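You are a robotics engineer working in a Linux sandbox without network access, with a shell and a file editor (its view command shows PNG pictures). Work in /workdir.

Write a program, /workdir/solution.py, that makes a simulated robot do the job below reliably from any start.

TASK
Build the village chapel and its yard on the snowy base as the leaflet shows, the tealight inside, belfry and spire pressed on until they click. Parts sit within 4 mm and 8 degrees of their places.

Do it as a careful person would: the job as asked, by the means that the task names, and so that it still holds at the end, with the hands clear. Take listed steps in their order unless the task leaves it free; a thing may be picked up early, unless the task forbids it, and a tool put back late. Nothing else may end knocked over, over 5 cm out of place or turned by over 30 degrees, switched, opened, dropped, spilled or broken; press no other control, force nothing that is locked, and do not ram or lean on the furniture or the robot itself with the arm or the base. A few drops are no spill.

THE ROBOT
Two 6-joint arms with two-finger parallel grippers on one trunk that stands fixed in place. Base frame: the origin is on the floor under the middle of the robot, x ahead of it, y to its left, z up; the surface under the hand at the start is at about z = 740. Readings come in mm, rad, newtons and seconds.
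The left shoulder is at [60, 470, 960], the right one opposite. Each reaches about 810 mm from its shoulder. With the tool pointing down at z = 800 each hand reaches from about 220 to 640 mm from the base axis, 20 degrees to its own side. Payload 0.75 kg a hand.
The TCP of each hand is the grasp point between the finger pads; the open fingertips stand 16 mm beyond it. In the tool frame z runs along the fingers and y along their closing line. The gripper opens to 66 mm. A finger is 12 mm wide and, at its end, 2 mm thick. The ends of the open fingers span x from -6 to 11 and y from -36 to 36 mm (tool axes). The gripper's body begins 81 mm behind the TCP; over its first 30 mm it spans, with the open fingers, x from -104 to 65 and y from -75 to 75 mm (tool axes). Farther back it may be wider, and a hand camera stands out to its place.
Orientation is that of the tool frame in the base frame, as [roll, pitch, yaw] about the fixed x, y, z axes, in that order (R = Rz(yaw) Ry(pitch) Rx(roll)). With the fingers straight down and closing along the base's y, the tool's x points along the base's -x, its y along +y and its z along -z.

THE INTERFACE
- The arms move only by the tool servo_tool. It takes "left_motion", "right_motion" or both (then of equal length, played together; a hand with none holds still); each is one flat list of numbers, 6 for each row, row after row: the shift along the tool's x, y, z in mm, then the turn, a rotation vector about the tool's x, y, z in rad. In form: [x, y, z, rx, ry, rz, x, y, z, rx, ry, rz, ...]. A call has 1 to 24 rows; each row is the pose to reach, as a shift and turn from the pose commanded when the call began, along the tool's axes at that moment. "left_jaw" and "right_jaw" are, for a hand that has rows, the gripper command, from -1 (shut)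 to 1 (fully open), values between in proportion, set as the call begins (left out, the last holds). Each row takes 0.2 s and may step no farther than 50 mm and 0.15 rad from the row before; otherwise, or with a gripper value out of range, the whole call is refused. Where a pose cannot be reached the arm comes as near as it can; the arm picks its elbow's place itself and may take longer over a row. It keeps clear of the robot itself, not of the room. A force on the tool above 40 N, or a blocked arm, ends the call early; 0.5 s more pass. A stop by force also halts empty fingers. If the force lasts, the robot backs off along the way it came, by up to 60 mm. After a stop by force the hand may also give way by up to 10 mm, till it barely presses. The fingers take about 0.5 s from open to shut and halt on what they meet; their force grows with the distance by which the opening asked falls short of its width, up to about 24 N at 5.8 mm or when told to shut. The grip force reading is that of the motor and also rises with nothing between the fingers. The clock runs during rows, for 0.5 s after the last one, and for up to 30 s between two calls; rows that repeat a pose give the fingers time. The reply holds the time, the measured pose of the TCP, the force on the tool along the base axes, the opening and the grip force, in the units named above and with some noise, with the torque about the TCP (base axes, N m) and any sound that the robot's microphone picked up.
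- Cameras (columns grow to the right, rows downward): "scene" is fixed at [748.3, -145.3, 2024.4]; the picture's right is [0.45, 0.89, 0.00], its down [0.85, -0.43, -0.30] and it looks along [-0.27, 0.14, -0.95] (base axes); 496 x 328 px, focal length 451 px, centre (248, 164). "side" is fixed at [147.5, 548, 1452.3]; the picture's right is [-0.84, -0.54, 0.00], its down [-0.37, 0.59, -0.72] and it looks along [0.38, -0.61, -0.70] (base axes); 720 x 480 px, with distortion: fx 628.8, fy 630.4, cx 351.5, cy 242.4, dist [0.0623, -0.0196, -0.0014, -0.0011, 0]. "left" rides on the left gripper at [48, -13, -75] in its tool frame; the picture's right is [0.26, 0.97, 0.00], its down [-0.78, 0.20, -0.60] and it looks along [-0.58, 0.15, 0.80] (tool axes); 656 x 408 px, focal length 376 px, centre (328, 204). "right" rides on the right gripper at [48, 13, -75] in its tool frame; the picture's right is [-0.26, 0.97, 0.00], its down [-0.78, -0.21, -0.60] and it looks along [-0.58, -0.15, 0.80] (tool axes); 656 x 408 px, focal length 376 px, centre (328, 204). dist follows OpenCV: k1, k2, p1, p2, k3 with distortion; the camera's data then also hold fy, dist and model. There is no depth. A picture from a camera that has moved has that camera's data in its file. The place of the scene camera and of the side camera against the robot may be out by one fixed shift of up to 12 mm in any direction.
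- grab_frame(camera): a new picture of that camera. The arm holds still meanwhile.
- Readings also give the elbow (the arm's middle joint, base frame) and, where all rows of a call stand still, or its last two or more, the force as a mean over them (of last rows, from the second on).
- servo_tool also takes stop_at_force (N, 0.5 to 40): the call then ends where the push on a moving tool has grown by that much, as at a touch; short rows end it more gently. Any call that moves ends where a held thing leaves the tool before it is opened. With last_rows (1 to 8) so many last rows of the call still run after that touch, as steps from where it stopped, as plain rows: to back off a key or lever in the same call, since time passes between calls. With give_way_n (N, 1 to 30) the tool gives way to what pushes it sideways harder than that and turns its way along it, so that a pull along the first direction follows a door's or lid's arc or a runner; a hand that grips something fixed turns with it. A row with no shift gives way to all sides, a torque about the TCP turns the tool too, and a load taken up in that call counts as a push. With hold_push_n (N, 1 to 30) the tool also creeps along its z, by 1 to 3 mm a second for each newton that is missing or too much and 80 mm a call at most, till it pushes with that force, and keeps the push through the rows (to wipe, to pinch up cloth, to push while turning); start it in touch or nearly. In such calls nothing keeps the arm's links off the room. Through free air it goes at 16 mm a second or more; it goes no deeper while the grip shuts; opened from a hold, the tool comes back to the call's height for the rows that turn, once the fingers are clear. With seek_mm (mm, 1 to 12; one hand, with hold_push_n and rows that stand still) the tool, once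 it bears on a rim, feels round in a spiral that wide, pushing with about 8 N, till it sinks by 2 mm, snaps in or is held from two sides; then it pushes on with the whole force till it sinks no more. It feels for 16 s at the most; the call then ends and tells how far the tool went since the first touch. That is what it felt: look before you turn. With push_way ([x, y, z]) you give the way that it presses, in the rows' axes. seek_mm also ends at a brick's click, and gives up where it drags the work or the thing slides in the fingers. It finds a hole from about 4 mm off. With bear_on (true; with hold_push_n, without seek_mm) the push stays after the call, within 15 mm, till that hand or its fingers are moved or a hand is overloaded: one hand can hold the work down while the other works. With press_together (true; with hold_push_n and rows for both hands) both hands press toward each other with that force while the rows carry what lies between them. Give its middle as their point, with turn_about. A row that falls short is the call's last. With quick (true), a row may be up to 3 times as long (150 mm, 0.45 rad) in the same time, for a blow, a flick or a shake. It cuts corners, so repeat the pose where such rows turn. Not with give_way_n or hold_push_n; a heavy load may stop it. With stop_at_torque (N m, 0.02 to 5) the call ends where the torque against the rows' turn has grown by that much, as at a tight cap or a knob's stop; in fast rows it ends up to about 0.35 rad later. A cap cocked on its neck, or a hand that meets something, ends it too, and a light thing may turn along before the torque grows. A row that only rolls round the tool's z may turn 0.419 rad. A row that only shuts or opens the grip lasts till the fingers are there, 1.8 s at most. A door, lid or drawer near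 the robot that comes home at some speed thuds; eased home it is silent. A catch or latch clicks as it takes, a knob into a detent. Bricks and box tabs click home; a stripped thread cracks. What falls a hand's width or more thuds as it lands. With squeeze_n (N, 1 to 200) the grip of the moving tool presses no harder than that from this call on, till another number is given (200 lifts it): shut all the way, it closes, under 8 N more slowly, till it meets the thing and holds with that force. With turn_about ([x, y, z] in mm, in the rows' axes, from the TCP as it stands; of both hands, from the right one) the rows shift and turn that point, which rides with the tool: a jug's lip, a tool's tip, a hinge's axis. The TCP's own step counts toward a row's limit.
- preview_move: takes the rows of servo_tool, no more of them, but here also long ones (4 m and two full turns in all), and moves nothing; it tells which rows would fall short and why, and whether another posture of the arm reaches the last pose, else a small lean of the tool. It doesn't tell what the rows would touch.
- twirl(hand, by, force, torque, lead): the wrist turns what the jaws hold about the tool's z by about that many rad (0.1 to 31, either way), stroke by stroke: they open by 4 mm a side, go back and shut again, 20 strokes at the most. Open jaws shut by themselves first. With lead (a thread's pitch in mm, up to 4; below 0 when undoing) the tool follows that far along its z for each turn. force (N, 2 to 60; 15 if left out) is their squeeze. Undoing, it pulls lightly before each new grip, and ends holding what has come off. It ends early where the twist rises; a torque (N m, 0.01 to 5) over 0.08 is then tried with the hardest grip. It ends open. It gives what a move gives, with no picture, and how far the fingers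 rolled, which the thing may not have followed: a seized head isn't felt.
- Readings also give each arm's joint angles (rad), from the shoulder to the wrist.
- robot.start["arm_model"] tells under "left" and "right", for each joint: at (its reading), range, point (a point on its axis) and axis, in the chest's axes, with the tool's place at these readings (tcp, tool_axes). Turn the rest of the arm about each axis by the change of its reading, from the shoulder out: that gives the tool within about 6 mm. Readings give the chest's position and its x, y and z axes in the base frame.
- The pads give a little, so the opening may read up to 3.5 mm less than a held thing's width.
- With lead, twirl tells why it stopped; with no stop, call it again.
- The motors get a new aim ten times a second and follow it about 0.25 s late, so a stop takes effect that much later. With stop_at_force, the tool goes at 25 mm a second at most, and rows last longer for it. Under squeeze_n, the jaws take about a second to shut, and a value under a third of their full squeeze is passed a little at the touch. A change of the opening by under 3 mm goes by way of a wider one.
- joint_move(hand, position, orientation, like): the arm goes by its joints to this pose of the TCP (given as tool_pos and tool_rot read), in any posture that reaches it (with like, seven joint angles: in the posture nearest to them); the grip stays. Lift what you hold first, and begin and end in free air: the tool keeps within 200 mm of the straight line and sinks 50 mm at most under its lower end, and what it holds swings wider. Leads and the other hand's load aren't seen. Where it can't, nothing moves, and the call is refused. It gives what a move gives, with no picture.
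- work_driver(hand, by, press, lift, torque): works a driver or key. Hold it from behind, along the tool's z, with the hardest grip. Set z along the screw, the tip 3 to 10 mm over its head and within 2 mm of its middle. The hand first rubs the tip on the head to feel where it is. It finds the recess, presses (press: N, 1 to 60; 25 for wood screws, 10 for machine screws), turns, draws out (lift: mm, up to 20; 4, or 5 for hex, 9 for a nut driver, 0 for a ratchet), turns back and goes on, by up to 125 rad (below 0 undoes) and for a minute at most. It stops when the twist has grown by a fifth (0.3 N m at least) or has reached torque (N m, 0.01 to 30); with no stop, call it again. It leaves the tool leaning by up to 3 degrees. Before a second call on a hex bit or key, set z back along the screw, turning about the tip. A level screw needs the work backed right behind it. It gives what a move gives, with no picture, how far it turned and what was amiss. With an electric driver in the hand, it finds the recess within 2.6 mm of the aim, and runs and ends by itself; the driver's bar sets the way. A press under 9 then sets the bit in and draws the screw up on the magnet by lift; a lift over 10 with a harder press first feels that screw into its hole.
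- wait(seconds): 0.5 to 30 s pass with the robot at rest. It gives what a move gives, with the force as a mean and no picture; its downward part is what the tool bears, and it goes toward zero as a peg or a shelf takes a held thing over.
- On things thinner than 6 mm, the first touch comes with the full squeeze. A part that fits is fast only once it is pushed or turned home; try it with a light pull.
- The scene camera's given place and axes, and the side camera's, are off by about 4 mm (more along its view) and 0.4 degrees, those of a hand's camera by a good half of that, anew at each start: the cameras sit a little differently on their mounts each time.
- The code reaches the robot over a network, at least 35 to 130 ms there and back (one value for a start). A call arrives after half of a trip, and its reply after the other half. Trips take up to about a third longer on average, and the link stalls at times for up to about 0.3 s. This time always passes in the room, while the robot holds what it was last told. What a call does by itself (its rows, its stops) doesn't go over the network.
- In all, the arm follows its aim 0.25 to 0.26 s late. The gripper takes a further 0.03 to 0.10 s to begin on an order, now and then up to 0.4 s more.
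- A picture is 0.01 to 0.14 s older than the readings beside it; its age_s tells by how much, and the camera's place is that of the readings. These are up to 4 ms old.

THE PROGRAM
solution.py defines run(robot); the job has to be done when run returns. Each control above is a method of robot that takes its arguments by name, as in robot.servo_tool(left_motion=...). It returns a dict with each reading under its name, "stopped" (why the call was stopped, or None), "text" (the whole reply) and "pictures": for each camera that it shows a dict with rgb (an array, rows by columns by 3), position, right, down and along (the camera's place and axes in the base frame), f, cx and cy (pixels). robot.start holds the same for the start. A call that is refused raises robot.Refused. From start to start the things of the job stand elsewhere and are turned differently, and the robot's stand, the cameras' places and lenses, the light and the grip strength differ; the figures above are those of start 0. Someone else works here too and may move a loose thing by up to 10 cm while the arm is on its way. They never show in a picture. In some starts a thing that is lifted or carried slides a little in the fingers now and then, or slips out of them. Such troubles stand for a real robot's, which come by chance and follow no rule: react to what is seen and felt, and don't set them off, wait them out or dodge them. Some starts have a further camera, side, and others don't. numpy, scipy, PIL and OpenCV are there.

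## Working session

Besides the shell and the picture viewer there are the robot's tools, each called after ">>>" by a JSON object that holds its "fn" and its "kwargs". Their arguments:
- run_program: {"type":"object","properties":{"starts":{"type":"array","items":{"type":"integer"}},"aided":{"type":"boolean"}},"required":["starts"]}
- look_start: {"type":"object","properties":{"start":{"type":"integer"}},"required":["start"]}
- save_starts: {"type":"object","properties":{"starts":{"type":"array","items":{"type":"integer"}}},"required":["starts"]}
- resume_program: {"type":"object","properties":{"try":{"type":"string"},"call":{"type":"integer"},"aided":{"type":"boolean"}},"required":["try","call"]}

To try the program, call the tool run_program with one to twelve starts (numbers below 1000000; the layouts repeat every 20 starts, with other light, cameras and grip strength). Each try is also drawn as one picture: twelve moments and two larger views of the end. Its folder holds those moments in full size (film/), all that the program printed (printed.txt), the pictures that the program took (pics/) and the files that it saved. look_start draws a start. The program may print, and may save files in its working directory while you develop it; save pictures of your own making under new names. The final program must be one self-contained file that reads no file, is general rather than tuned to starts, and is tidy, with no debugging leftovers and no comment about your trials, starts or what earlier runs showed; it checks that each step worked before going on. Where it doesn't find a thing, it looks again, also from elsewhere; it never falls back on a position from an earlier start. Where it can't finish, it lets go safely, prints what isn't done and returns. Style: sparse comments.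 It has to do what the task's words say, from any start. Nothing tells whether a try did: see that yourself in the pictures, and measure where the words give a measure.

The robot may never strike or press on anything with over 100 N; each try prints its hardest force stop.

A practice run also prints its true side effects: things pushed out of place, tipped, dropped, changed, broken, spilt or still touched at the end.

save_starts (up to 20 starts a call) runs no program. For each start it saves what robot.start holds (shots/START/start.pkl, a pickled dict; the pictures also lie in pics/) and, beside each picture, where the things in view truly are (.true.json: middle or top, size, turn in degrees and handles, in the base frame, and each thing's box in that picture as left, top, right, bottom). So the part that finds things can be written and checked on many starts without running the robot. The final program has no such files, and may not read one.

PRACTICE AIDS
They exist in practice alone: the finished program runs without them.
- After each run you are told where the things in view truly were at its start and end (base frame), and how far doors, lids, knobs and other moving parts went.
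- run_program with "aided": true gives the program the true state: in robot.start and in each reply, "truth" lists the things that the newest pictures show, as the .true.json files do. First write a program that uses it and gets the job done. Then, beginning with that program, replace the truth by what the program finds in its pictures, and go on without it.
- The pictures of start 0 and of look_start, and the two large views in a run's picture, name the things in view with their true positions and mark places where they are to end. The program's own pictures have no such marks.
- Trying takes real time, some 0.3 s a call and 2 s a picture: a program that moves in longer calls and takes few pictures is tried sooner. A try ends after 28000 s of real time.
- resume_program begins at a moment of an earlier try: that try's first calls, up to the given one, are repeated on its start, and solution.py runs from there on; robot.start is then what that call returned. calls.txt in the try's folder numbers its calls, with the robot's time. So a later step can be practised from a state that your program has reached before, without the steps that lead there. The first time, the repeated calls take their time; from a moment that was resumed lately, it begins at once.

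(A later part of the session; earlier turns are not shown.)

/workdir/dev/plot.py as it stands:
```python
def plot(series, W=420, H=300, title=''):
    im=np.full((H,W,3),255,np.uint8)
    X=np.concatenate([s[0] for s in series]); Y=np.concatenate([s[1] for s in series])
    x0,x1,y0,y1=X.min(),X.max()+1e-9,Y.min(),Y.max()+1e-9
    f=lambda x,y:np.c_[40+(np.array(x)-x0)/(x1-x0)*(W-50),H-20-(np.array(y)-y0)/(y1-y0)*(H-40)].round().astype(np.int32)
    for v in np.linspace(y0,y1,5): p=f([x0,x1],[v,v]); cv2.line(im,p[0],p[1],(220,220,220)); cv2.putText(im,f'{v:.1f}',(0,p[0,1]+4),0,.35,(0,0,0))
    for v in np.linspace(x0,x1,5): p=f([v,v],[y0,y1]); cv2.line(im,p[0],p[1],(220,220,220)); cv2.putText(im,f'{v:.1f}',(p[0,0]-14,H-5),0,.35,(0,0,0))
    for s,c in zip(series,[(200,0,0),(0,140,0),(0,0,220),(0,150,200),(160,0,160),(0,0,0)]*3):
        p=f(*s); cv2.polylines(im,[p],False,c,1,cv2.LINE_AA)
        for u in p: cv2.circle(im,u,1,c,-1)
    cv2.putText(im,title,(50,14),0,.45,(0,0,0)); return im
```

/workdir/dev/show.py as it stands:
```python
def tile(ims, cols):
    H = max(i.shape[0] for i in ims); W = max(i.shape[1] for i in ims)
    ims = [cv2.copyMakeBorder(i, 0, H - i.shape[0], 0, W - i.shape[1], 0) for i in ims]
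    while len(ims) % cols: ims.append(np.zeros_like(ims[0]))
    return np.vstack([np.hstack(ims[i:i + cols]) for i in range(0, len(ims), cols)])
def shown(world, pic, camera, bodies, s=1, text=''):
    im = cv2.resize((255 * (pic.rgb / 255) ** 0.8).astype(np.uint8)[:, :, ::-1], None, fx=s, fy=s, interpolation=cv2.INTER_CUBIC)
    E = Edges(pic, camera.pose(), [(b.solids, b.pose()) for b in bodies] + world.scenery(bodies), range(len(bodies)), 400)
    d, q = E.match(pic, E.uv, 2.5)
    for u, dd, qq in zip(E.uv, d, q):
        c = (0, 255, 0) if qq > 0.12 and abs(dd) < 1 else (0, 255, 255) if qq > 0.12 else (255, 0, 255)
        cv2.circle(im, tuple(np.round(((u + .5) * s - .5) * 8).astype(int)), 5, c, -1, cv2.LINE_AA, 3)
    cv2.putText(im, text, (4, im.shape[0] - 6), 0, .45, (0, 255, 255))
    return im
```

```bash
cd /workdir; cat dev/env.py; cat dev/hooks.py | head -120; ls runs/038_start69 runs/038_start69/v | head -40
```

```text
import pickle, json, time, sys, glob
for f in sorted(glob.glob('src/*.py')): exec(compile(open(f).read(), f, 'exec'))
exec(open('dev/plot.py').read()); exec(open('dev/show.py').read())
np.set_printoptions(suppress=True, precision=2, linewidth=200)
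def heading(T): return np.arctan2(T[1, 0], T[0, 0]) / DEG
def slant(T): return np.arccos(np.clip(T[2, 2], -1, 1)) / DEG
_note = Arm.note
def note(s, r): _note(s, r); s.force = np.array(r[s.side + "_wrist_force"])
Arm.note = note
def truth(s): return json.load(open(f'shots/{s % 20}/pics/000_scene.true.json'))['things']
def tpose(t, z): return pose((*t['centre'][:2], z)) @ turn(EZ, t['yaw'])
def start(s): return pickle.load(open(f'shots/{s}/start.pkl', 'rb'))
class Fake:
    def __init__(s, st): s.start = st
    Refused = Exception
def LOG(*a): print(*a)
def restore(b, d):
    w = b.world; w.P = d['P'].copy()
    for f, x in zip(w.frames, d['frames']):
        if isinstance(f, Arm): f.__dict__.update(x); f.now = None; f.caution = 0
        else: f.T, f.parent = x['T'], None if x['parent'] is None else w.frames[x['parent']]
    b.__dict__.update(d['extra'])
def state(run, name):
    b = Builder(Fake(pickle.load(open(f'runs/{run}/first.pkl', 'rb')))); restore(b, pickle.load(open(f'runs/{run}/st_{name}.pkl', 'rb'))); return b
def view(run, n, k=0):
    """builder before the fit, picture, camera, bodies"""
    d = pickle.load(open(f'runs/{run}/v/{n:04d}_{k}.pkl', 'rb'))
    b = Builder(Fake(pickle.load(open(f'runs/{run}/first.pkl', 'rb')))); restore(b, d['state'])
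    p = d['pic']; p['rgb'] = cv2.imdecode(pickle.load(open(f'runs/{run}/v/{n:04d}_0.pkl', 'rb'))['pic']['rgb'], 1)
    cam = b.world.frames[d['cam']]
    return b, Picture(p), cam, (cam.parent.fingers if d['bodies'][0] == 'finger' else [b.world[x] for x in d['bodies']])
def rectify(pic, Tcam, Tpart, y, xr, zr, s=10):
    xs, zs = np.arange(xr[0], xr[1], 1 / s), np.arange(zr[1], zr[0], -1 / s)
    X = np.stack([*np.meshgrid(xs, [y], zs, indexing='ij')], -1)[:, 0].transpose(1, 0, 2)
    uv = pic.project(apply(inv(Tcam) @ Tpart, X)).astype(np.float32)
    im = cv2.remap(pic.rgb, uv[..., 0], uv[..., 1], cv2.INTER_CUBIC)
    im = (255 * (np.clip(im, 0, 255) / 255) ** 0.85).astype(np.uint8)[:, :, ::-1].copy()
    for x in range(int(np.ceil(xr[0] / 4)) * 4, int(xr[1]), 4):
        U = int((x - xr[0]) * s); cv2.line(im, (U, 0), (U, 8), (0, 255, 255)); 
        if x % 8 == 0: cv2.putText(im, str(x), (U - 10, 20), 0, 0.4, (0, 255, 255))
    for z in range(int(np.ceil(zr[0] / 4)) * 4, int(zr[1]), 4):
        V = int((zr[1] - z) * s); cv2.line(im, (0, V), (8, V), (0, 255, 255)); cv2.putText(im, str(z), (10, V + 4), 0, 0.4, (0, 255, 255))
    return im
def draw(im, poly, xr, zr, s=10, c=(255, 0, 255)):
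    P = np.array([((x - xr[0]) * s, (zr[1] - z) * s) for x, z in poly]); cv2.polylines(im, [np.round(P * 8).astype(np.int32)], True, c, 1, cv2.LINE_AA, 3)
def laid(s, j2=0):
    b = Builder(Fake(start(s))); w = b.world; tr = truth(s); Z = np.zeros(6)
    w['base'].put(None, tpose(tr[0], 760), Z); w['roof'].put(None, tpose(tr[6], 740), Z); w['tealight'].put(None, tpose(tr[1], 740), Z)
    w['rack'].put(None, tpose(dict(centre=(np.array(tr[7]['centre']) + tr[3]['centre']) / 2, yaw=tr[7]['yaw']), 756.4), Z)
    w['strip'].put(None, tpose(tr[13], 756.4), Z)
    pic = Picture(start(s)['pictures']['scene'])
    w['leaflet'].put(None, w.scan(pic, b.scene, w['leaflet'], ((630, 780), (-150, 200)), np.arange(-110, -69, 4), 1.5)[1], Z)
    w['belfry'].put(None, pose((440, -190, 740)), Z); w['spire'].put(None, pose((440, -265, 740)), Z)
    for a in b.arms: a.caution = 0; a.error[1] = j2; a.q = home(a); a.now = None
    return b
import re, os
_B = {}
def qview(run, n, k=0):
    if 'b' not in _B: _B['b'] = Builder(Fake(start(0)))
    b = _B['b']; d = pickle.load(open(f'runs/{run}/v/{n:04d}_{k}.pkl', 'rb')); restore(b, d['state'])
    p = d['pic']; p['rgb'] = cv2.imdecode(pickle.load(open(f'runs/{run}/v/{n:04d}_0.pkl', 'rb'))['pic']['rgb'], 1)
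    cam = b.world.frames[d['cam']]
    return b, Picture(p), cam, (cam.parent.fingers if d['bodies'][0] == 'finger' else [b.world[x] for x in d['bodies']])
def index(pattern):
    """(run, n, k, side, {name: (met, all)}) of all logged views"""
    out = []
    for d in sorted(glob.glob(f'runs/{pattern}*')):
        cnt = {}
        for l in open(d + '/log.txt'):
            m = re.match(r'\[(\d+) \d+s\]   view (\w+) (.*)', l)
            if m:
                n = int(m[1]); k = cnt[n] = cnt.get(n, -1) + 1
                out.append((d[5:], n, k, m[2], {a.strip(): (int(x), int(y)) for a, x, y in re.findall(r'([a-z][a-z 0-9]*):(\d+)/(\d+)', m[3])}))
    return out
def files(pattern):
    """(run, n, side, names, held, {name: (distance, parent)}) of first fits"""
    cache = f'view/idx_{pattern}.pkl'
    if os.path.exists(cache): return pickle.load(open(cache, 'rb'))
    out = []; b = _B.setdefault('b', Builder(Fake(start(0))))
    for f in sorted(glob.glob(f'runs/{pattern}*/v/*_0.pkl')):
        d = pickle.load(open(f, 'rb')); restore(b, d['state']); cam = b.world.frames[d['cam']]
        if d['bodies'][0] == 'finger' or cam.parent is None: continue
        par = lambda x: 'own' if x.parent is cam.parent else 'held' if isinstance(x.parent, Arm) else getattr(x.parent, 'name', 'table')
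        out.append((f.split('/')[1], int(f[-10:-6]), {x: (norm(b.world[x].pose()[:3, 3] - cam.pose()[:3, 3]), par(b.world[x])) for x in d['bodies']}))
    pickle.dump(out, open(cache, 'wb')); return out
def pick(kinds, pattern='022', first=True, parents=None, most=40, seed=0):
    L = [(r, n) for r, n, c in files(pattern) if any(kind(x) in kinds and (not parents or c[x][1] in parents) for x in list(c)[:1 if first else 9])]
    rs = np.random.RandomState(seed); return [L[i] for i in sorted(rs.permutation(len(L))[:most])]
def fitted(run, n, loosen=0.7):
    b, pic, cam, bodies = qview(run, n); bodies = list(dict.fromkeys(bodies))
    for x in bodies: x.loosen(spread(1, 1, 1, 0.5, 0.5, 0.5) * loosen * (1 if isinstance(x.parent, Arm) else np.array([1, 1, .3, .3, .3, 1])))
    v = View(b.world, pic, cam, bodies); return b, v, v.fit()
def zoom(v, body, size=260, dots=True):
    T = inv(v.poses[0]) @ v.poses[1 + v.bodies.index(body)]
    uv = v.pic.project(apply(T, np.vstack([h.box for h in body.hulls]))); lo = np.clip(uv.min(0) - 8, 0, v.pic.size - 30); hi = np.clip(uv.max(0) + 8, lo + 20, v.pic.size)
    s = size / (hi - lo).max(); M = np.array([[s, 0, -s * lo[0]], [0, s, -s * lo[1]]])
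    im = cv2.warpAffine((255 * (v.pic.rgb / 255) ** 0.85).astype(np.uint8)[:, :, ::-1].copy(), M, (size, size), flags=cv2.INTER_CUBIC)
    if dots:
        for u, m, c in zip(v.pixels(v.E)[0], v.met, v.E.crease): cv2.circle(im, tuple(np.round((u - lo) * s * 8).astype(int)), 8 if not c else 4, (0, 255, 0) if m else (255, 0, 255), -1, cv2.LINE_AA, 3)
    return im
def sheet(views, kinds, cols=6, size=260, dots=True, out='view/m.png'):
    ims = []
    for run, n in views:
        b, v, sh = fitted(run, n)
        body = [x for x in v.bodies if x.kind in kinds][0]
        if body not in sh: continue
        im = zoom(v, body, size, dots); cv2.putText(im, f'{run[9:]}:{n} {sh[body]:.2f}', (3, 13), 0, .45, (0, 255, 255)); ims.append(im)
    cv2.imwrite(out, tile(ims, cols))
def refine(kd, make, views, rounds=2):
    """make(p) -> solids, with p(value[, sd]) marking the parameters"""
    init = []; make(lambda v, sd=1.0: (init.append((v, sd)), v)[1]); x0, sd = np.array(init).T; x = x0.copy()
    def build(x): it = iter(x); return make(lambda v, sd=1.0: next(it))
    for r in range(rounds):
        solids = build(x); moved = [build(x + 1e-4 * e) for e in np.eye(len(x))]
        H, g, shares = np.diag(sd ** -2.), (x0 - x) / sd ** 2, []
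        for run, n in views:
            for f in _B.setdefault('b', Builder(Fake(start(0)))).world.bodies.values():
                if f.kind == kd: f.solids = solids
            b, v, sh = fitted(run, n)
            mine = [i for i, f in enumerate(v.bodies) if f.kind == kd and sh.get(f, 0) > 0.35]
            if not mine: continue
            shares += [sh[v.bodies[i]] for i in mine]
            E = v.edges(400); d, q = E.match(v.pic, E.uv, 2.2); uv, G = v.pixels(E); Ju = np.einsum('ni,nij->nj', E.across, G)
            w = q * (q > 0.1) * v.weights(E) / (1 + (d / 1.0) ** 2) ** 2 / 0.5 ** 2 * 0.3
            def pts(sol):
                X = []
                for i, f in enumerate(v.bodies):
                    for s in (sol if f.kind == kd else f.solids):
                        X.append(apply(inv(v.poses[0]) @ v.poses[i + 1] @ s.frame, s.edges(apply(inv(v.poses[i + 1] @ s.frame), v.poses[0][:3, 3]))[0]))
                return np.vstack(X)
            X0 = pts(solids); Jp = np.zeros((len(d), len(x)))
            for j, m in enumerate(moved):
                X1 = pts(m)
                if X1.shape == X0.shape: Jp[:, j] = ((v.pic.project(X1[E.index]) - v.pic.project(X0[E.index])) * E.across).sum(1) / 1e-4
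            A = np.linalg.inv(Ju.T * w @ Ju + np.eye(len(v.u))); B = Jp.T * w @ Ju
            H += Jp.T * w @ Jp - B @ A @ B.T; g += Jp.T * w @ d - B @ A @ (Ju.T * w @ d - v.u)
        x = x + np.linalg.solve(H, g)
        print(kd, len(shares), 'share', np.percentile(shares, [10, 50, 90]))
    print('  ' + '  '.join(f'{a:g}>{b_:.2f}({s:.2f})' for a, b_, s in zip(x0, x, np.sqrt(np.diag(np.linalg.inv(H))))))
    return x


# ======== dev hooks
import pickle, time, os
np.set_printoptions(suppress=True, precision=2, linewidth=200)
def heading(T): return np.arctan2(T[1, 0], T[0, 0]) / DEG
def slant(T): return np.arccos(np.clip(T[2, 2], -1, 1)) / DEG
_note = Arm.note
def note(s, r): _note(s, r); s.force = np.array(r[s.side + "_wrist_force"])
Arm.note = note
class Counted:
    def __init__(s, robot, n=0): s._r, s.n, s.Refused, s.start = robot, n, robot.Refused, robot.start
    def __getattr__(s, k):
        def f(**kw):
            s.n += 1; r = getattr(s._r, k)(**kw)
            if r.get('stopped'): LOG('  STOPPED', r['stopped'])
            if r.get('truth'): s.truth = r['truth']
            return r
        return f
RB = None; T0 = time.time(); LOGF = None
def LOG(*a):
    global LOGF
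    if LOGF is None: LOGF = open('log.txt', 'w')
    print(f'[{RB.n if RB else 0} {time.time() - T0:.0f}s]', *[round(x, 2) if isinstance(x, float) else x for x in a], file=LOGF, flush=True)
def dump(b):
    w = b.world
    idx = {id(f): i for i, f in enumerate(w.frames)}
    fr = [({k: v for k, v in f.__dict__.items() if k in ('error', 'q', 'command', 'friction', 'friction_doubt', 'gap', 'force')} if isinstance(f, Arm) else
           dict(T=f.T, parent=None if f.parent is None else idx[id(f.parent)], name=f.name)) for f in w.frames]
    import copy
    return copy.deepcopy(dict(P=w.P, frames=fr, n=RB.n if RB else 0, extra={k: v for k, v in b.__dict__.items() if isinstance(v, (list, dict, set, float, int, str)) and k != 'arms'}))
def restore(b, d):
    w = b.world; w.P = d['P'].copy()
    for f, x in zip(w.frames, d['frames']):
        if isinstance(f, Arm): f.__dict__.update(x); f.now = None; f.caution = 0
        else: f.T, f.parent = x['T'], None if x['parent'] is None else w.frames[x['parent']]
    b.__dict__.update(d['extra'])
def save(b, name): pickle.dump(dump(b), open(f'st_{name}.pkl', 'wb')); LOG('saved', name)
BUILD = None
_init = Builder.__init__
def init(s, robot):
    global BUILD
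    _init(s, robot); BUILD = s
Builder.__init__ = init
_pinit = Picture.__init__
def pinit(s, data): _pinit(s, data); s.n = RB.n if RB else 0; s.data = data
Picture.__init__ = pinit
_fit = View.fit
def fit(v):
    if RB is not None:
        os.makedirs('v', exist_ok=True)
        names = [getattr(x, 'name', 'finger') for x in v.bodies]
        k = len([f for f in os.listdir('v') if f.startswith(f'{v.pic.n:04d}') and f.endswith('pkl')])
        tag = f'v/{v.pic.n:04d}_{k}'
        d = dict(v.pic.data); d['rgb'] = cv2.imencode('.png', d['rgb'])[1] if k == 0 else None
        pickle.dump(dict(state=dump(BUILD), pic=d, cam=v.world.frames.index(v.frames[0]), bodies=names), open(tag + '.pkl', 'wb'))
    before = [inv(v.poses[0]) @ T for T in v.poses[1:]]
    share = _fit(v)
    if RB is not None:
        side = getattr(v.frames[0].parent, 'side', 'scene')
        if not share: LOG('  view', f'{v.pic.n}_{k}', side, names, None)
        else:
            per = [f'{n}:{v.met[(v.E.owner == i) & ~v.E.crease].sum()}/{((v.E.owner == i) & ~v.E.crease).sum()}' for i, n in enumerate(names)]
            LOG('  view', f'{v.pic.n}_{k}', side, ' '.join(per), f'|u| {norm(v.u):.1f} moved', between(before[0], inv(v.poses[0]) @ v.poses[1]) * [1, 1, 1, 57.3, 57.3, 57.3])
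            im = (255 * (v.pic.rgb / 255) ** 0.8).astype(np.uint8)[:, :, ::-1].copy()
            for u, m in zip(v.pixels(v.E)[0], v.met): cv2.circle(im, tuple(np.round(u * 8).astype(int)), 5, (0, 255, 0) if m else (255, 0, 255), -1, cv2.LINE_AA, 3)
            cv2.imwrite(tag + '.jpg', im, [cv2.IMWRITE_JPEG_QUALITY, 92])
    return share
View.fit = fit
_follow = Arm.follow
def follow(s, path, *a, **k):
    ok = _follow(s, path, *a, **k)
    LOG('  move', s.side, ok, 'at', s.pose()[:3, 3].round(1), 'miss', s.pose()[:3, 3] - s.pose(path[-1])[:3, 3], 'dq', ((s.q - path[-1]) * 1000).round(0), 'F', s.force, 'gap', s.gap)
    return ok
Arm.follow = follow
_run = run
def run(robot):
    global RB
    RB = Counted(robot)
    try: (dev if 'dev' in globals() else _run)(RB)
    finally:
        if BUILD: save(BUILD, 'end')
def resumed(robot, path):
    d = pickle.load(open('/workdir/runs/' + path, 'rb')); robot.n = d['n']
    st = pickle.load(open('/workdir/shots/0/start.pkl', 'rb'))
    import glob
    first = {}
    for f in sorted(glob.glob('/workdir/runs/' + path.split('/')[0] + '/first.pkl')): st = pickle.load(open(f, 'rb'))
    now = robot.start; robot.start = st
    pickle.dump(st, open('first.pkl', 'wb'))
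    b = Builder(robot); restore(b, d); return b
def fresh(robot):
    pickle.dump(robot.start, open('first.pkl', 'wb')); return Builder(robot)
def foot(b, part, angle=0):
    return between(b.target(part, angle), part.pose()) * [1, 1, 1, 57.3, 57.3, 57.3]
def doubt(b, part):
    J = part.against(b.base); return np.sqrt(np.diag(J @ b.world.P @ J.T))
SENT = []
_send = Arm.send
def send(s, commands, *a, **k):
    q0, c0, t0 = s.q, s.command, getattr(s, 'reply', {}).get('time', 0)
    ok = _send(s, commands, *a, **k); r = s.reply
    SENT.append(dict(n=RB.n, side=s.side, q0=q0, c0=c0, cs=np.array(commands), q=s.q, t=r['time'], F=np.r_[r[s.side + '_wrist_force'], r[s.side + '_torque']], Fm=r.get(s.side + '_mean force'), ok=ok))
    more = [l for l in r['text'].splitlines() if not l.startswith(('left_', 'right_', 'chest', 'time')) and 'joints allow' not in l]
    odd = {k: v for k, v in r.items() if not k.startswith(('left', 'right', 'chest', 'time', 'text', 'pictures', 'stopped', 'truth'))}
    if more or odd: LOG('  text', more, odd)
    return ok
Arm.send = send
_save = save
def save(b, name): _save(b, name); pickle.dump(SENT, open('sent.pkl', 'wb'))
def resumed_any(robot, pattern):
    """pick the saved state whose arms stand as they do now"""
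    import glob
    qs = [Chain(s).read(robot.start, s) for s in SIDES]; best = (9, None)
    for f in glob.glob('/workdir/runs/' + pattern):
        d = pickle.load(open(f, 'rb')); A = [x['q'] for x in d['frames'] if 'q' in x]
        best = min(best, (norm(A[0] - qs[0]) + norm(A[1] - qs[1]), f))
    print('resumed', best)
    return resumed(robot, best[1][len('/workdir/runs/'):])
runs/038_start69:
calls.txt
film
film.png
first.pkl
log.txt
pics
printed.txt
sent.pkl
solution.py
st_belfry.pkl
st_door_gable.pkl
st_drawn.pkl
st_end.pkl
st_fence_1.pkl
st_fence_2.pkl
st_fence_3.pkl
st_fence_4.pkl
st_found.pkl
st_lantern.pkl
st_roof.pkl
st_snowman.pkl
st_spire.pkl
st_tall_tree.pkl
st_tealight.pkl
st_tree_1.pkl
st_tree_2.pkl
st_wall_1.pkl
st_wall_2.pkl
st_window_gable.pkl
v

runs/038_start69/v:
0000_0.jpg
0000_0.pkl
0000_1.jpg
0000_1.pkl
0005_0.jpg
0005_0.pkl
0005_1.jpg
```

```bash
cd /workdir; cat src/e_world.py; cat src/d_parts.py
```

```text
# ---------------------------------------------------------------- where things are

def needed(body):
    """The share of a body's edges that a picture must show."""
    return {"base": 0.7, "rack": 0.6, "strip": 0.55, "tall tree": 0.4}.get(body.kind, 0.45)


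def spread(x, y, z, rx, ry, rz):
    """Standard deviations of a pose, from mm and degrees."""
    return np.array([x, y, z, rx * DEG, ry * DEG, rz * DEG])


def lattice(*axes):
    return np.stack(np.meshgrid(*axes, indexing="ij"), -1).reshape(-1, len(axes))


class Frame:
    """A body or camera, posed against a parent, with six entries in the common estimate."""

    def __init__(self, world, name, parent=None, T=None, sd=np.zeros(6)):
        self.world, self.name, self.kind = world, name, kind(name)
        self.solids, hulls = SHAPES.get(self.kind, ([], []))
        self.hulls = [Hull(points) for points in hulls]
        self.cols = world.allot(self, 6)
        self.put(parent, T, sd)

    def put(self, parent, T, sd):
        self.parent, self.T = parent, T
        self.world.P[self.cols] = self.world.P[:, self.cols] = 0
        self.loosen(sd)

    def loosen(self, sd, about=np.eye(4)):
        """Allow for an unseen shift and turn about a frame that is given in this one."""
        A = carried(inv(about)) * sd
        self.world.P[self.cols, self.cols] += A @ A.T

    def may_slide(self, mm, degrees):
        self.loosen(spread(mm, mm, 0, 0, 0, degrees), pose(R=self.pose()[:3, :3].T))

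    def attach(self, parent):
        """Change the parent, and keep the pose and what is known of it."""
        T, J = self.pose(), self.jacobian()
        if parent is not None:
            T = inv(parent.pose()) @ T
            J = J - carried(T) @ parent.jacobian()
        A = np.eye(len(self.world.P))
        A[self.cols] = J
        self.world.P = A @ self.world.P @ A.T
        self.parent, self.T = parent, T

    def known(self):
        return self.T is not None and (self.parent is None or self.parent.known())

    def root(self):
        """The arm that bears this, if any."""
        return self.parent.root() if isinstance(self.parent, Frame) else self.parent

    def pose(self):
        return self.T if self.parent is None else self.parent.pose() @ self.T

    def corners(self):
        return np.vstack([h.box for h in self.hulls])

    def middle(self):
        return apply(self.pose(), (self.corners().min(0) + self.corners().max(0)) / 2)

    def resting(self, tilt):
        """The pose in which it lies on the table, with its middle over the origin, when tilted by so much."""
        box = apply(turn(EY, tilt), self.corners())
        return pose((-(box[:, 0].min() + box[:, 0].max()) / 2, 0, TABLE_Z - box[:, 2].min())) @ turn(EY, tilt)

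    def jacobian(self):
        J = np.zeros((6, len(self.world.P))) if self.parent is None else carried(self.T) @ self.parent.jacobian()
        J[:, self.cols] += np.eye(6)
        return J

    def against(self, other, at=np.eye(4)):
        """How a frame in this one moves against another body, with turns as mm at a finger's length."""
        J = carried(at) @ self.jacobian() - carried(inv(other.pose()) @ self.pose() @ at) @ other.jacobian()
        return J * np.array([1, 1, 1, 30, 30, 30])[:, None]

    def state(self):
        return self.T

    def correct(self, state, d):
        self.T = None if state is None else nudge(state, d)


class Finger:
    kind = "finger"

    def __init__(self, arm, sign):
        self.arm, self.sign, self.solids = arm, sign, FINGERS[sign < 0]

    def offset(self):
        return pose((0, self.sign * self.arm.gap / 2, 0))

    def pose(self):
        return self.arm.pose() @ self.offset()

    def jacobian(self):
        return carried(self.offset()) @ self.arm.jacobian()


class View:
    """The edges of some bodies in one picture, as functions of a whitened change u of the estimate."""

    def __init__(self, world, pic, camera, bodies):
        self.world, self.pic, self.bodies, self.frames = world, pic, bodies, [camera] + bodies
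        A = np.vstack([f.jacobian() for f in self.frames])
        self.misfit = np.concatenate([spread(*[0.03] * 3, *[0.01] * 3)] + [
            spread(0.25, 0.25, 0.5, 1.2, 1.2, 0.1) if "tree" in b.kind else spread(*[0.1] * 3, *[0.12] * 3) for b in bodies]) ** 2
        self.L = np.linalg.cholesky(A @ world.P @ A.T + np.diag(self.misfit))
        self.white = np.linalg.inv(self.L).T
        self.gain = world.P @ A.T @ self.white
        self.before = [f.state() for f in world.frames]
        self.u = np.zeros(len(A))
        self.poses = [f.pose() for f in self.frames]

    def move(self, u):
        self.u = u
        self.world.correct(self.gain @ u, self.before)
        extra = (self.misfit * (self.white @ u)).reshape(-1, 6)
        self.poses = [nudge(f.pose(), d) for f, d in zip(self.frames, extra)]

    def edges(self, most=220):
        items = [(b.solids, T) for b, T in zip(self.bodies, self.poses[1:])] + self.world.scenery(self.bodies)
        return Edges(self.pic, self.poses[0], items, range(len(self.bodies)), most)

    def points(self, E):
        """The edge points in the camera's frame, and how they move with u."""
        Xc, ways = np.zeros((len(E.X), 3)), np.zeros((len(E.X), 3, len(self.u)))
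        for i, T in enumerate(self.poses[1:]):
            k, M, L = E.owner == i, inv(self.poses[0]) @ T, self.L[6 * i + 6:6 * i + 12]
            Xc[k] = apply(M, E.X[k])
            ways[k] = M[:3, :3] @ (L[:3] + np.cross(L[3:].T, E.X[k, None]).transpose(0, 2, 1))
        return Xc, ways - self.L[:3] - np.cross(self.L[3:6].T, Xc[:, None]).transpose(0, 2, 1)

    def pixels(self, E):
        Xc, ways = self.points(E)
        G = self.pic.f / Xc[:, 2:, None] * (ways[:, :2] - Xc[:, :2, None] / Xc[:, 2:, None] * ways[:, 2:])
        return self.pic.project(Xc), G

    def weights(self, E):
        return np.where(E.crease, 0.3, 1) * np.where(E.bristly, 0.12, 1)

    def lock(self):
        """Search the picture along the estimate's least certain modes; gives the doubt left, in pixels."""
        E = self.edges(120)
        if (~E.crease).sum() < 12:
            return None
        G = self.pixels(E)[1]
        _, size, modes = np.linalg.svd(G.reshape(-1, len(self.u)) / np.sqrt(len(G)), full_matrices=False)
        n = min(3, (size > 1.3).sum())
        if n == 0:
            return size[0]
        step = max(2.0, (np.prod(5.6 * size[:n]) / 50000) ** (1 / n))
        grid = lattice(*[np.arange(-int(2.8 * s / step + 0.5), 2.8 * s / step + 0.5) * step / s for s in size[:n]])
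        Xc, ways = self.points(E)
        score = E.agreement(self.pic, Xc, ways @ modes[:n].T, grid) * np.exp(-0.015 * (grid ** 2).sum(1))
        self.move(grid[score.argmax()] @ modes[:n])
        return max(step / 2, size[n])

    def fit(self):
        """Bring the model's edges onto the picture's; gives, for the bodies in view, the share that were met."""
        doubt = self.lock()
        if doubt is None:
            return {}
        reach = np.clip(2.5 * doubt + 1, 2.5, 10)
        while True:
            E = self.edges()
            if (~E.crease).sum() < 12:
                return {}
            d, quality = E.match(self.pic, E.uv, reach)
            goal = (E.uv * E.across).sum(1) + d
            for _ in range(4):
                uv, G = self.pixels(E)
                r, J = goal - (uv * E.across).sum(1), np.einsum("ni,nij->nj", E.across, G)
                w = quality * (quality > 0.1) * self.weights(E) / (1 + (r / (0.35 * reach)) ** 2) ** 2
                self.H = J.T * w @ J + np.eye(len(self.u))
                self.move(self.u + np.linalg.solve(self.H, J.T * w @ r - self.u))
            if reach <= 2:
                self.met = (quality > 0.12) & (abs(r) < np.where(self.weights(E) < 1, 1.6, 1.0))
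                self.E = E
                met = {body: self.met[(E.owner == i) & ~E.crease] for i, body in enumerate(self.bodies)}
                return {body: m.mean() for body, m in met.items() if len(m) >= 12}
            reach = max(2, reach * 0.55)

    def merit(self):
        """How well the first body fits, after a trial that leaves the estimate as it was."""
        met = self.met[self.E.owner == 0] if self.fit() else []
        self.reject()
        return np.sum(met) / (len(met) + 5)

    def promise(self, interest):
        """By how much such a picture would lessen the variance of some rows of the estimate."""
        E = self.edges(100)
        J = np.einsum("ni,nij->nj", E.across, self.pixels(E)[1])
        one, A = np.eye(len(self.u)), interest @ self.gain
        return np.trace(A @ (one - np.linalg.inv(J.T * (0.4 * self.weights(E)) @ J + one)) @ A.T)

    def accept(self):
        self.world.P -= self.gain @ (np.eye(len(self.u)) - np.linalg.inv(self.H)) @ self.gain.T

    def reject(self):
        self.move(0 * self.u)


class World:
    """One Kalman estimate of the arms' errors, the cameras' mounts and all the bodies."""

    def __init__(self):
        self.P, self.frames, self.arms, self.bodies, self.sounds = np.zeros((0, 0)), [], {}, {}, ""
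        for name in ["base", "rack", "strip", "leaflet", "roof", "tealight", "belfry", "spire"] + RACKED + LINED_UP:
            self.bodies[name] = Frame(self, name)
        for name, (board, T) in STORES.items():
            play = (0.4, 0.1, 0.2) if name in RACKED else (0.7, 0.7, 0)
            self[name].put(self[board], T, spread(0.3, 0.3, 0.1, *play))

    def __getitem__(self, name):
        return self.bodies[name]

    def allot(self, frame, n):
        self.frames.append(frame)
        self.P = np.pad(self.P, (0, n))
        return slice(len(self.P) - n, len(self.P))

    def correct(self, dx, states=None):
        for frame, state in zip(self.frames, states or [f.state() for f in self.frames]):
            frame.correct(state, dx[frame.cols])

    def measure(self, J, error, sd):
        """Take in that J times the change of the estimate is error."""
        K = self.P @ J.T @ np.linalg.inv(J @ self.P @ J.T + np.diag(np.square(sd)))
        self.P -= K @ J @ self.P
        self.P = (self.P + self.P.T) / 2
        self.correct(K @ error)

    def present(self):
        return [b for b in self.bodies.values() if b.known()]

    def carried_by(self, parent):
        return [b for b in self.present() if b.parent is parent]

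    def scenery(self, but=()):
        shown = self.present() + [f for arm in self.arms.values() for f in arm.fingers]
        return [(b.solids, b.pose()) for b in shown if b not in but] + [x for arm in self.arms.values() for x in arm.limbs()]

    def reconsider(self, pic, camera, bodies, guesses, margin):
        """Give the first body another of these poses if that fits a picture better by a margin."""
        guesses, merits = [bodies[0].T] + guesses, []
        for guess in guesses:
            bodies[0].T = guess
            merits.append(View(self, pic, camera, bodies).merit() + margin * (not merits))
        LOG("merits", np.array(merits), "NOTE pivot" * bool(np.argmax(merits)))
        bodies[0].T = guesses[np.argmax(merits)]

    def register(self, pic, camera, bodies, enough=None):
        """Fit bodies to a picture; tells for each one that is in view whether it was met."""
        seen, bodies = {}, list(dict.fromkeys(bodies))
        least = {b: enough if enough and b is bodies[0] else needed(b) for b in bodies}
        while bodies:
            view = View(self, pic, camera, bodies)
            spare = {b: share - least[b] for b, share in view.fit().items()}
            worst = min(spare, key=spare.get, default=None)
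            if worst is not None and spare[worst] >= 0:
                view.accept()
                return {**seen, **dict.fromkeys(spare, True)}
            view.reject()
            if worst is None:
                break
            bodies.remove(worst)
            seen[worst] = False
        return seen

    def scan(self, pic, camera, body, box, yaws, tilt, step):
        """The best place for a body, with what it carries, that rests on the table inside a box; and its score."""
        group, T = [body] + self.carried_by(body), camera.pose()
        local = [body.resting(tilt) @ (np.eye(4) if b is body else b.T) for b in group]
        tile = 0.3 * (T[2, 3] - TABLE_Z)
        mids = [np.linspace(lo, hi, 2 * int((hi - lo) / tile) + 3)[1::2] for lo, hi in box]
        grid = lattice(*[np.arange(lo - m[0], m[0] - lo, step * tile / 0.3 / pic.f) for (lo, _), m in zip(box, mids)])
        best = (0, None)
        for x, y, yaw in lattice(*mids, yaws):
            poses = np.array([pose((x, y, 0)) @ turn(EZ, yaw) @ M for M in local])
            E = Edges(pic, T, [(b.solids, M) for b, M in zip(group, poses)], range(len(group)), 150)
            if (~E.crease).sum() >= 12:
                M = (inv(T) @ poses)[E.owner]
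                Xc = np.einsum("nij,nj->ni", M[:, :3, :3], E.X) + M[:, :3, 3]
                score = E.agreement(pic, Xc, np.tile(T[:2, :3].T, (len(Xc), 1, 1)), grid)
                if score.max() > best[0]:
                    best = (score.max(), pose((*grid[score.argmax()], 0)) @ poses[0])
        return best


# ---------------------------------------------------------------- the kit
# Parts have z = 0 at their lowest point; the base, rack and strip have it at their top.

CHAPEL_X, TAB = -20, 10
GABLE_SLOTS = {"door gable": -12, "window gable": 62}
FENCE_SLOTS = [(-113, -42, 90), (-72, -82, 0), (40, -82, 0), (113, -42, 90)]
HOLES = {"tree 1": (-106, 65), "tree 2": (96, 16), "tall tree": (80, 68), "lantern": (-72, -46), "snowman": (50, -40)}
RACKED = ["fence 1", "fence 2", "fence 3", "fence 4", "wall 1", "wall 2", "door gable", "window gable"]
LINED_UP = ["snowman", "tree 1", "tree 2", "lantern", "tall tree"]
RECESS, EAVES, RIDGE, BELFRY = 11.0, 44.8, 76.5, 32.1
TOP, BOTH = (1,), (0, 1)


def base_shape():
    marks = [(rect(CHAPEL_X, y, 50.6, 5.6), HOLE, TOP) for y in GABLE_SLOTS.values()]
    marks += [(rect(x, y, *((4.6, 56.6) if a else (56.6, 4.6))), HOLE, TOP) for x, y, a in FENCE_SLOTS]
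    marks += [(disc(x, y, 3.1, 12), HOLE, TOP) for x, y in HOLES.values()]
    marks += [(rect(CHAPEL_X, -31 - 18 * i, 26, 14), STONE, TOP) for i in range(4)]
    marks += [(disc(CHAPEL_X, 25, 18.3, 32), SHADE, TOP)]
    return ([Prism(rect(0, 0, 250, 190), -14.7, 0, SNOW, marks=marks, side=SHADE, step=6),
             Prism(rect(0, 0, 254, 194), -20, -14.7, WOOD, step=12)], [block((-127, 127), (-97, 97), (-20, 0))])


def board_shape(w, h):
    return [Prism(rect(0, 0, w, h), -16.4, 0, WOOD, step=6)], [block((-w / 2, w / 2), (-h / 2, h / 2), (-16.4, 0))]


def leaflet_shape():
    lean = turn(EX, 60)
    return ([Prism(rect(0, 152, 420, 297), -2, 0, PAPER, lean, step=10)],
            [np.maximum(apply(lean, block((-215, 215), (0, 305), (-20, 2))), [-215, -5, 0])])


def plate(poly, half, paint, marks=(), more=()):
    return ([Prism(poly, -half, half, paint, UPRIGHT, marks), *more],
            [np.array([(x, y, z) for x, z in poly for y in (-half, half)], float)])


def gable_shape(marks):
    return plate(mirrored([(25, 0), (25, TAB), (50, TAB), (50, 65.2), (40.3, 74.8), (40.3, 42.1), (34, 42.1),
                           (34, 81.2), (0, 115.2)]), 2.5, BLUE, marks)


def window(y, r):
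    return [(disc(0, y, r, 20), WHITE, BOTH), (disc(0, y, r - 2.2, 20), GOLD, BOTH)]


def wall_shape():
    marks = [(arch(x, 13.6 + t, 46.1 - t, 9.7 - t), paint, BOTH) for x in (-16, 16) for t, paint in ((0, WHITE), (2.2, GOLD))]
    return plate(mirrored([(34, 0), (34, 32.7), (40.2, 32.7), (40.2, 0), (50, 0), (50, 63.7)]), 2.5, BLUE, marks)


def fence_shape():
    poly = [(-28, 0), (28, 0)]
    for x in (24, 12, 0, -12, -24):
        poly += [(x + 4, 13)] * (x < 24) + [(x + 4, 36.7), (x, 41.6), (x - 4, 36.7)] + [(x - 4, 13)] * (x > -24)
    return plate(poly, 2, WHITE, more=[Prism(rect(0, 29.3, 50, 4.6), -1.7, 1.7, WHITE, UPRIGHT)])


def peg(z, height):
    return [(3.8, z, WOOD), (3.8, z + height - 2.6, WOOD), (2.8, z + height, WOOD), (0, z + height, WOOD)]


def roof_shape():
    slabs = mirrored([(0, 60.2), (61, 0), (63.9, 3.3), (0, 67)])
    ridge = mirrored([(0, 64.3), (7.6, 61.1), (7.6, RIDGE)])
    return ([Prism(slabs, -56, 56, SNOW, UPRIGHT, step=4), Prism(ridge, -55.5, 55.5, RED, UPRIGHT), Lathe(peg(RIDGE, 12.5))],
            [np.array([(x, y, z) for x, z in poly for y in (-56, 56)], float) for poly in (slabs, ridge)]
            + [rounded((4, RIDGE), (4, RIDGE + 12.5))])


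def belfry_shape():
    windows = [Prism(arch(0, 12.2, 27.9, 3.5), 13.4, 14.15, BLUE, turn(EZ, a) @ UPRIGHT) for a in range(0, 360, 60)]
    return ([Lathe([(0, 0, WAX), (14, 0, WAX), (14, BELFRY, WHITE)] + peg(BELFRY, 10))] + windows,
            [rounded((14, 0), (14, BELFRY)), rounded((4, BELFRY), (4, BELFRY + 11))])


def figure(stem, paint, rows, *hulls):
    return [Lathe([(0, 0, stem), (2.75, 0, stem), (2.75, TAB, paint)] + rows)], [rounded(*rows) for rows in hulls]


def tree_shape(paint, low, r, z, top):
    rows = [(7.3, TAB, WOOD), (7.3, 17, paint), (low, 19.5, paint), (r, z, paint), (1.9, top, paint), (0, top, paint)]
    return figure(WOOD, WOOD, rows, [(3, 0), (r, 20), (r, z), (2, top)])


def ball(r, z, a0, a1, n):
    return [(r * np.cos(a), z + r * np.sin(a), WHITE) for a in np.linspace(a0, a1, n) * DEG]


SHAPES = {
    "base": base_shape(), "rack": board_shape(116, 311), "strip": board_shape(280, 40), "leaflet": leaflet_shape(),
    "door gable": gable_shape([(arch(0, TAB, 60.4, 15.2), WHITE, BOTH), (arch(0, TAB, 57, 12), RED, BOTH)] + window(80.2, 10.2)),
    "window gable": gable_shape(window(60.1, 19.3)),
    "wall": wall_shape(), "fence": fence_shape(), "roof": roof_shape(), "belfry": belfry_shape(),
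    "tealight": ([Lathe([(0, 0, WAX), (17.9, 0, WAX), (17.9, 23.2, WHITE), (2.5, 23.2, GOLD), (4.5, 29, GOLD),
                         (0.8, 42, GOLD), (0, 42, GOLD)])], [rounded((18, 0), (18, 24)), rounded((4.5, 24), (3, 42))]),
    "spire": ([Lathe([(0, 0, GOLD), (15.9, 0, GOLD), (15.9, 11.2, GOLD), (5.9, 28.1, GOLD), (0.6, 54, GOLD), (0, 54, GOLD)])],
              [rounded((15.7, 0), (15.7, 11.7), (5.8, 29)), rounded((5.8, 29), (1, 55))]),
    "lantern": figure(BLACK, BLACK, [(6.4, TAB, BLACK), (6.4, 15.9, BLACK), (2.4, 23.4, BLACK), (2.4, 64.1, GOLD),
                                     (6.6, 64.1, GOLD), (8.4, 77.9, BLACK), (8.5, 77.9, BLACK), (0.3, 87.4, BLACK)],
                      [(3, 0), (6.4, 10), (6.4, 16), (3, 64)], [(6.6, 64), (8.5, 78), (1, 87.4)]),
    "snowman": figure(WOOD, WHITE, ball(13.4, 23.6, -66, 52, 8)[:-1] + [(8.9, 34.2, RED), (8.9, 37.2, RED)]
                      + ball(9.5, 42.3, -30, 40, 5)[:-1] + [(6.5, 49.4, BLACK), (8.7, 49.4, BLACK), (8.7, 50.6, BLACK),
                                                           (5.7, 50.6, BLACK), (5.7, 60.4, BLACK), (0, 60.4, BLACK)],
                      [(3, 0), (13.4, 20), (13.4, 27), (9, 36)], [(9, 36), (9.5, 42), (8.7, 51)], [(5.7, 51), (5.7, 60.4)]),
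    "tree": tree_shape(GREEN, 11.2, 15.9, 25.6, 70), "tall tree": tree_shape(TINSEL, 14.6, 18.1, 26.5, 100),
}


def kind(name):
    return name.rstrip(" 1234")


def finger_hulls():
    blade = np.vstack([block((-0.7, 8.3), (0, 1.5), (15, 15)), block((-24.3, 20.7), (6, 23.9), (-40, -40))])
    knuckle = [(18.8 + x, y, z - 52.2) for x, z in disc(0, 0, 10.6, 8) for y in (5.7, 25.6)]
    knuckle = np.vstack([knuckle, block((-25.5, 18.5), (5.7, 24), (-64, -40)), block((-18, 20), (-1, 20), (-81, -70))])
    return [[Hull(blade * [1, s, 1], FINGER, traced=-20), Hull(knuckle * [1, s, 1], HIDDEN)] for s in (1, -1)]


def palm_hulls(sign):
    bracket = [(x, y, z) for x, z in ((-101, -97), (-113, -120), (-70, -144), (-57, -120), (-30, -142), (-30, -124))
               for y in (-24, 24)]
    return [Hull(points, HIDDEN) for points in (block((-26, 36), (-75, 75), (-110, -81)), np.array(bracket, float),
                                                block((-34, 34), (-32, 32), (-220, -105)),
                                                block((47, 65), (4 * sign, 25 * sign), (-92, -77)))]


FINGERS = finger_hulls()
LIMBS = [Hull(block((-42, 42), (-42, 42), (-30, UPPER + 30)), HIDDEN), Hull(block((-34, 34), (-38, 38), (-30, FORE + 20)), HIDDEN)]
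FURNITURE = [Hull(block((230, 1000), (-900, 900), (600, TABLE_Z))), Hull(block((-300, 185), (-700, 700), (600, 840))),
             Hull(block((500, 1000), (-900, -430), (600, 900)))]

STORES = {**{name: ("rack", pose((0, 39 * i - 136.5, -10.3))) for i, name in enumerate(RACKED)},
          **{name: ("strip", pose((60 * i - 120, 0, -10.3))) for i, name in enumerate(LINED_UP)}}
SUPPORTS = {"belfry": "roof", "spire": "belfry"}
PLACES = {  # on the base, or on the part's support
    "tealight": pose((CHAPEL_X, 25, -RECESS)), "roof": pose((CHAPEL_X, 24, EAVES)),
    "belfry": pose((0, 0, RIDGE)), "spire": pose((0, 0, BELFRY)),
    "wall 1": pose((CHAPEL_X + 37, 25, 0)) @ turn(EZ, 90), "wall 2": pose((CHAPEL_X - 37, 25, 0)) @ turn(EZ, 90),
    **{name: pose((CHAPEL_X, y, -TAB)) for name, y in GABLE_SLOTS.items()},
    **{name: pose((x, y, -TAB)) for name, (x, y) in HOLES.items()},
    **{f"fence {4 - i}": pose((x, y, -TAB)) @ turn(EZ, a) for i, (x, y, a) in enumerate(FENCE_SLOTS)},
}
```

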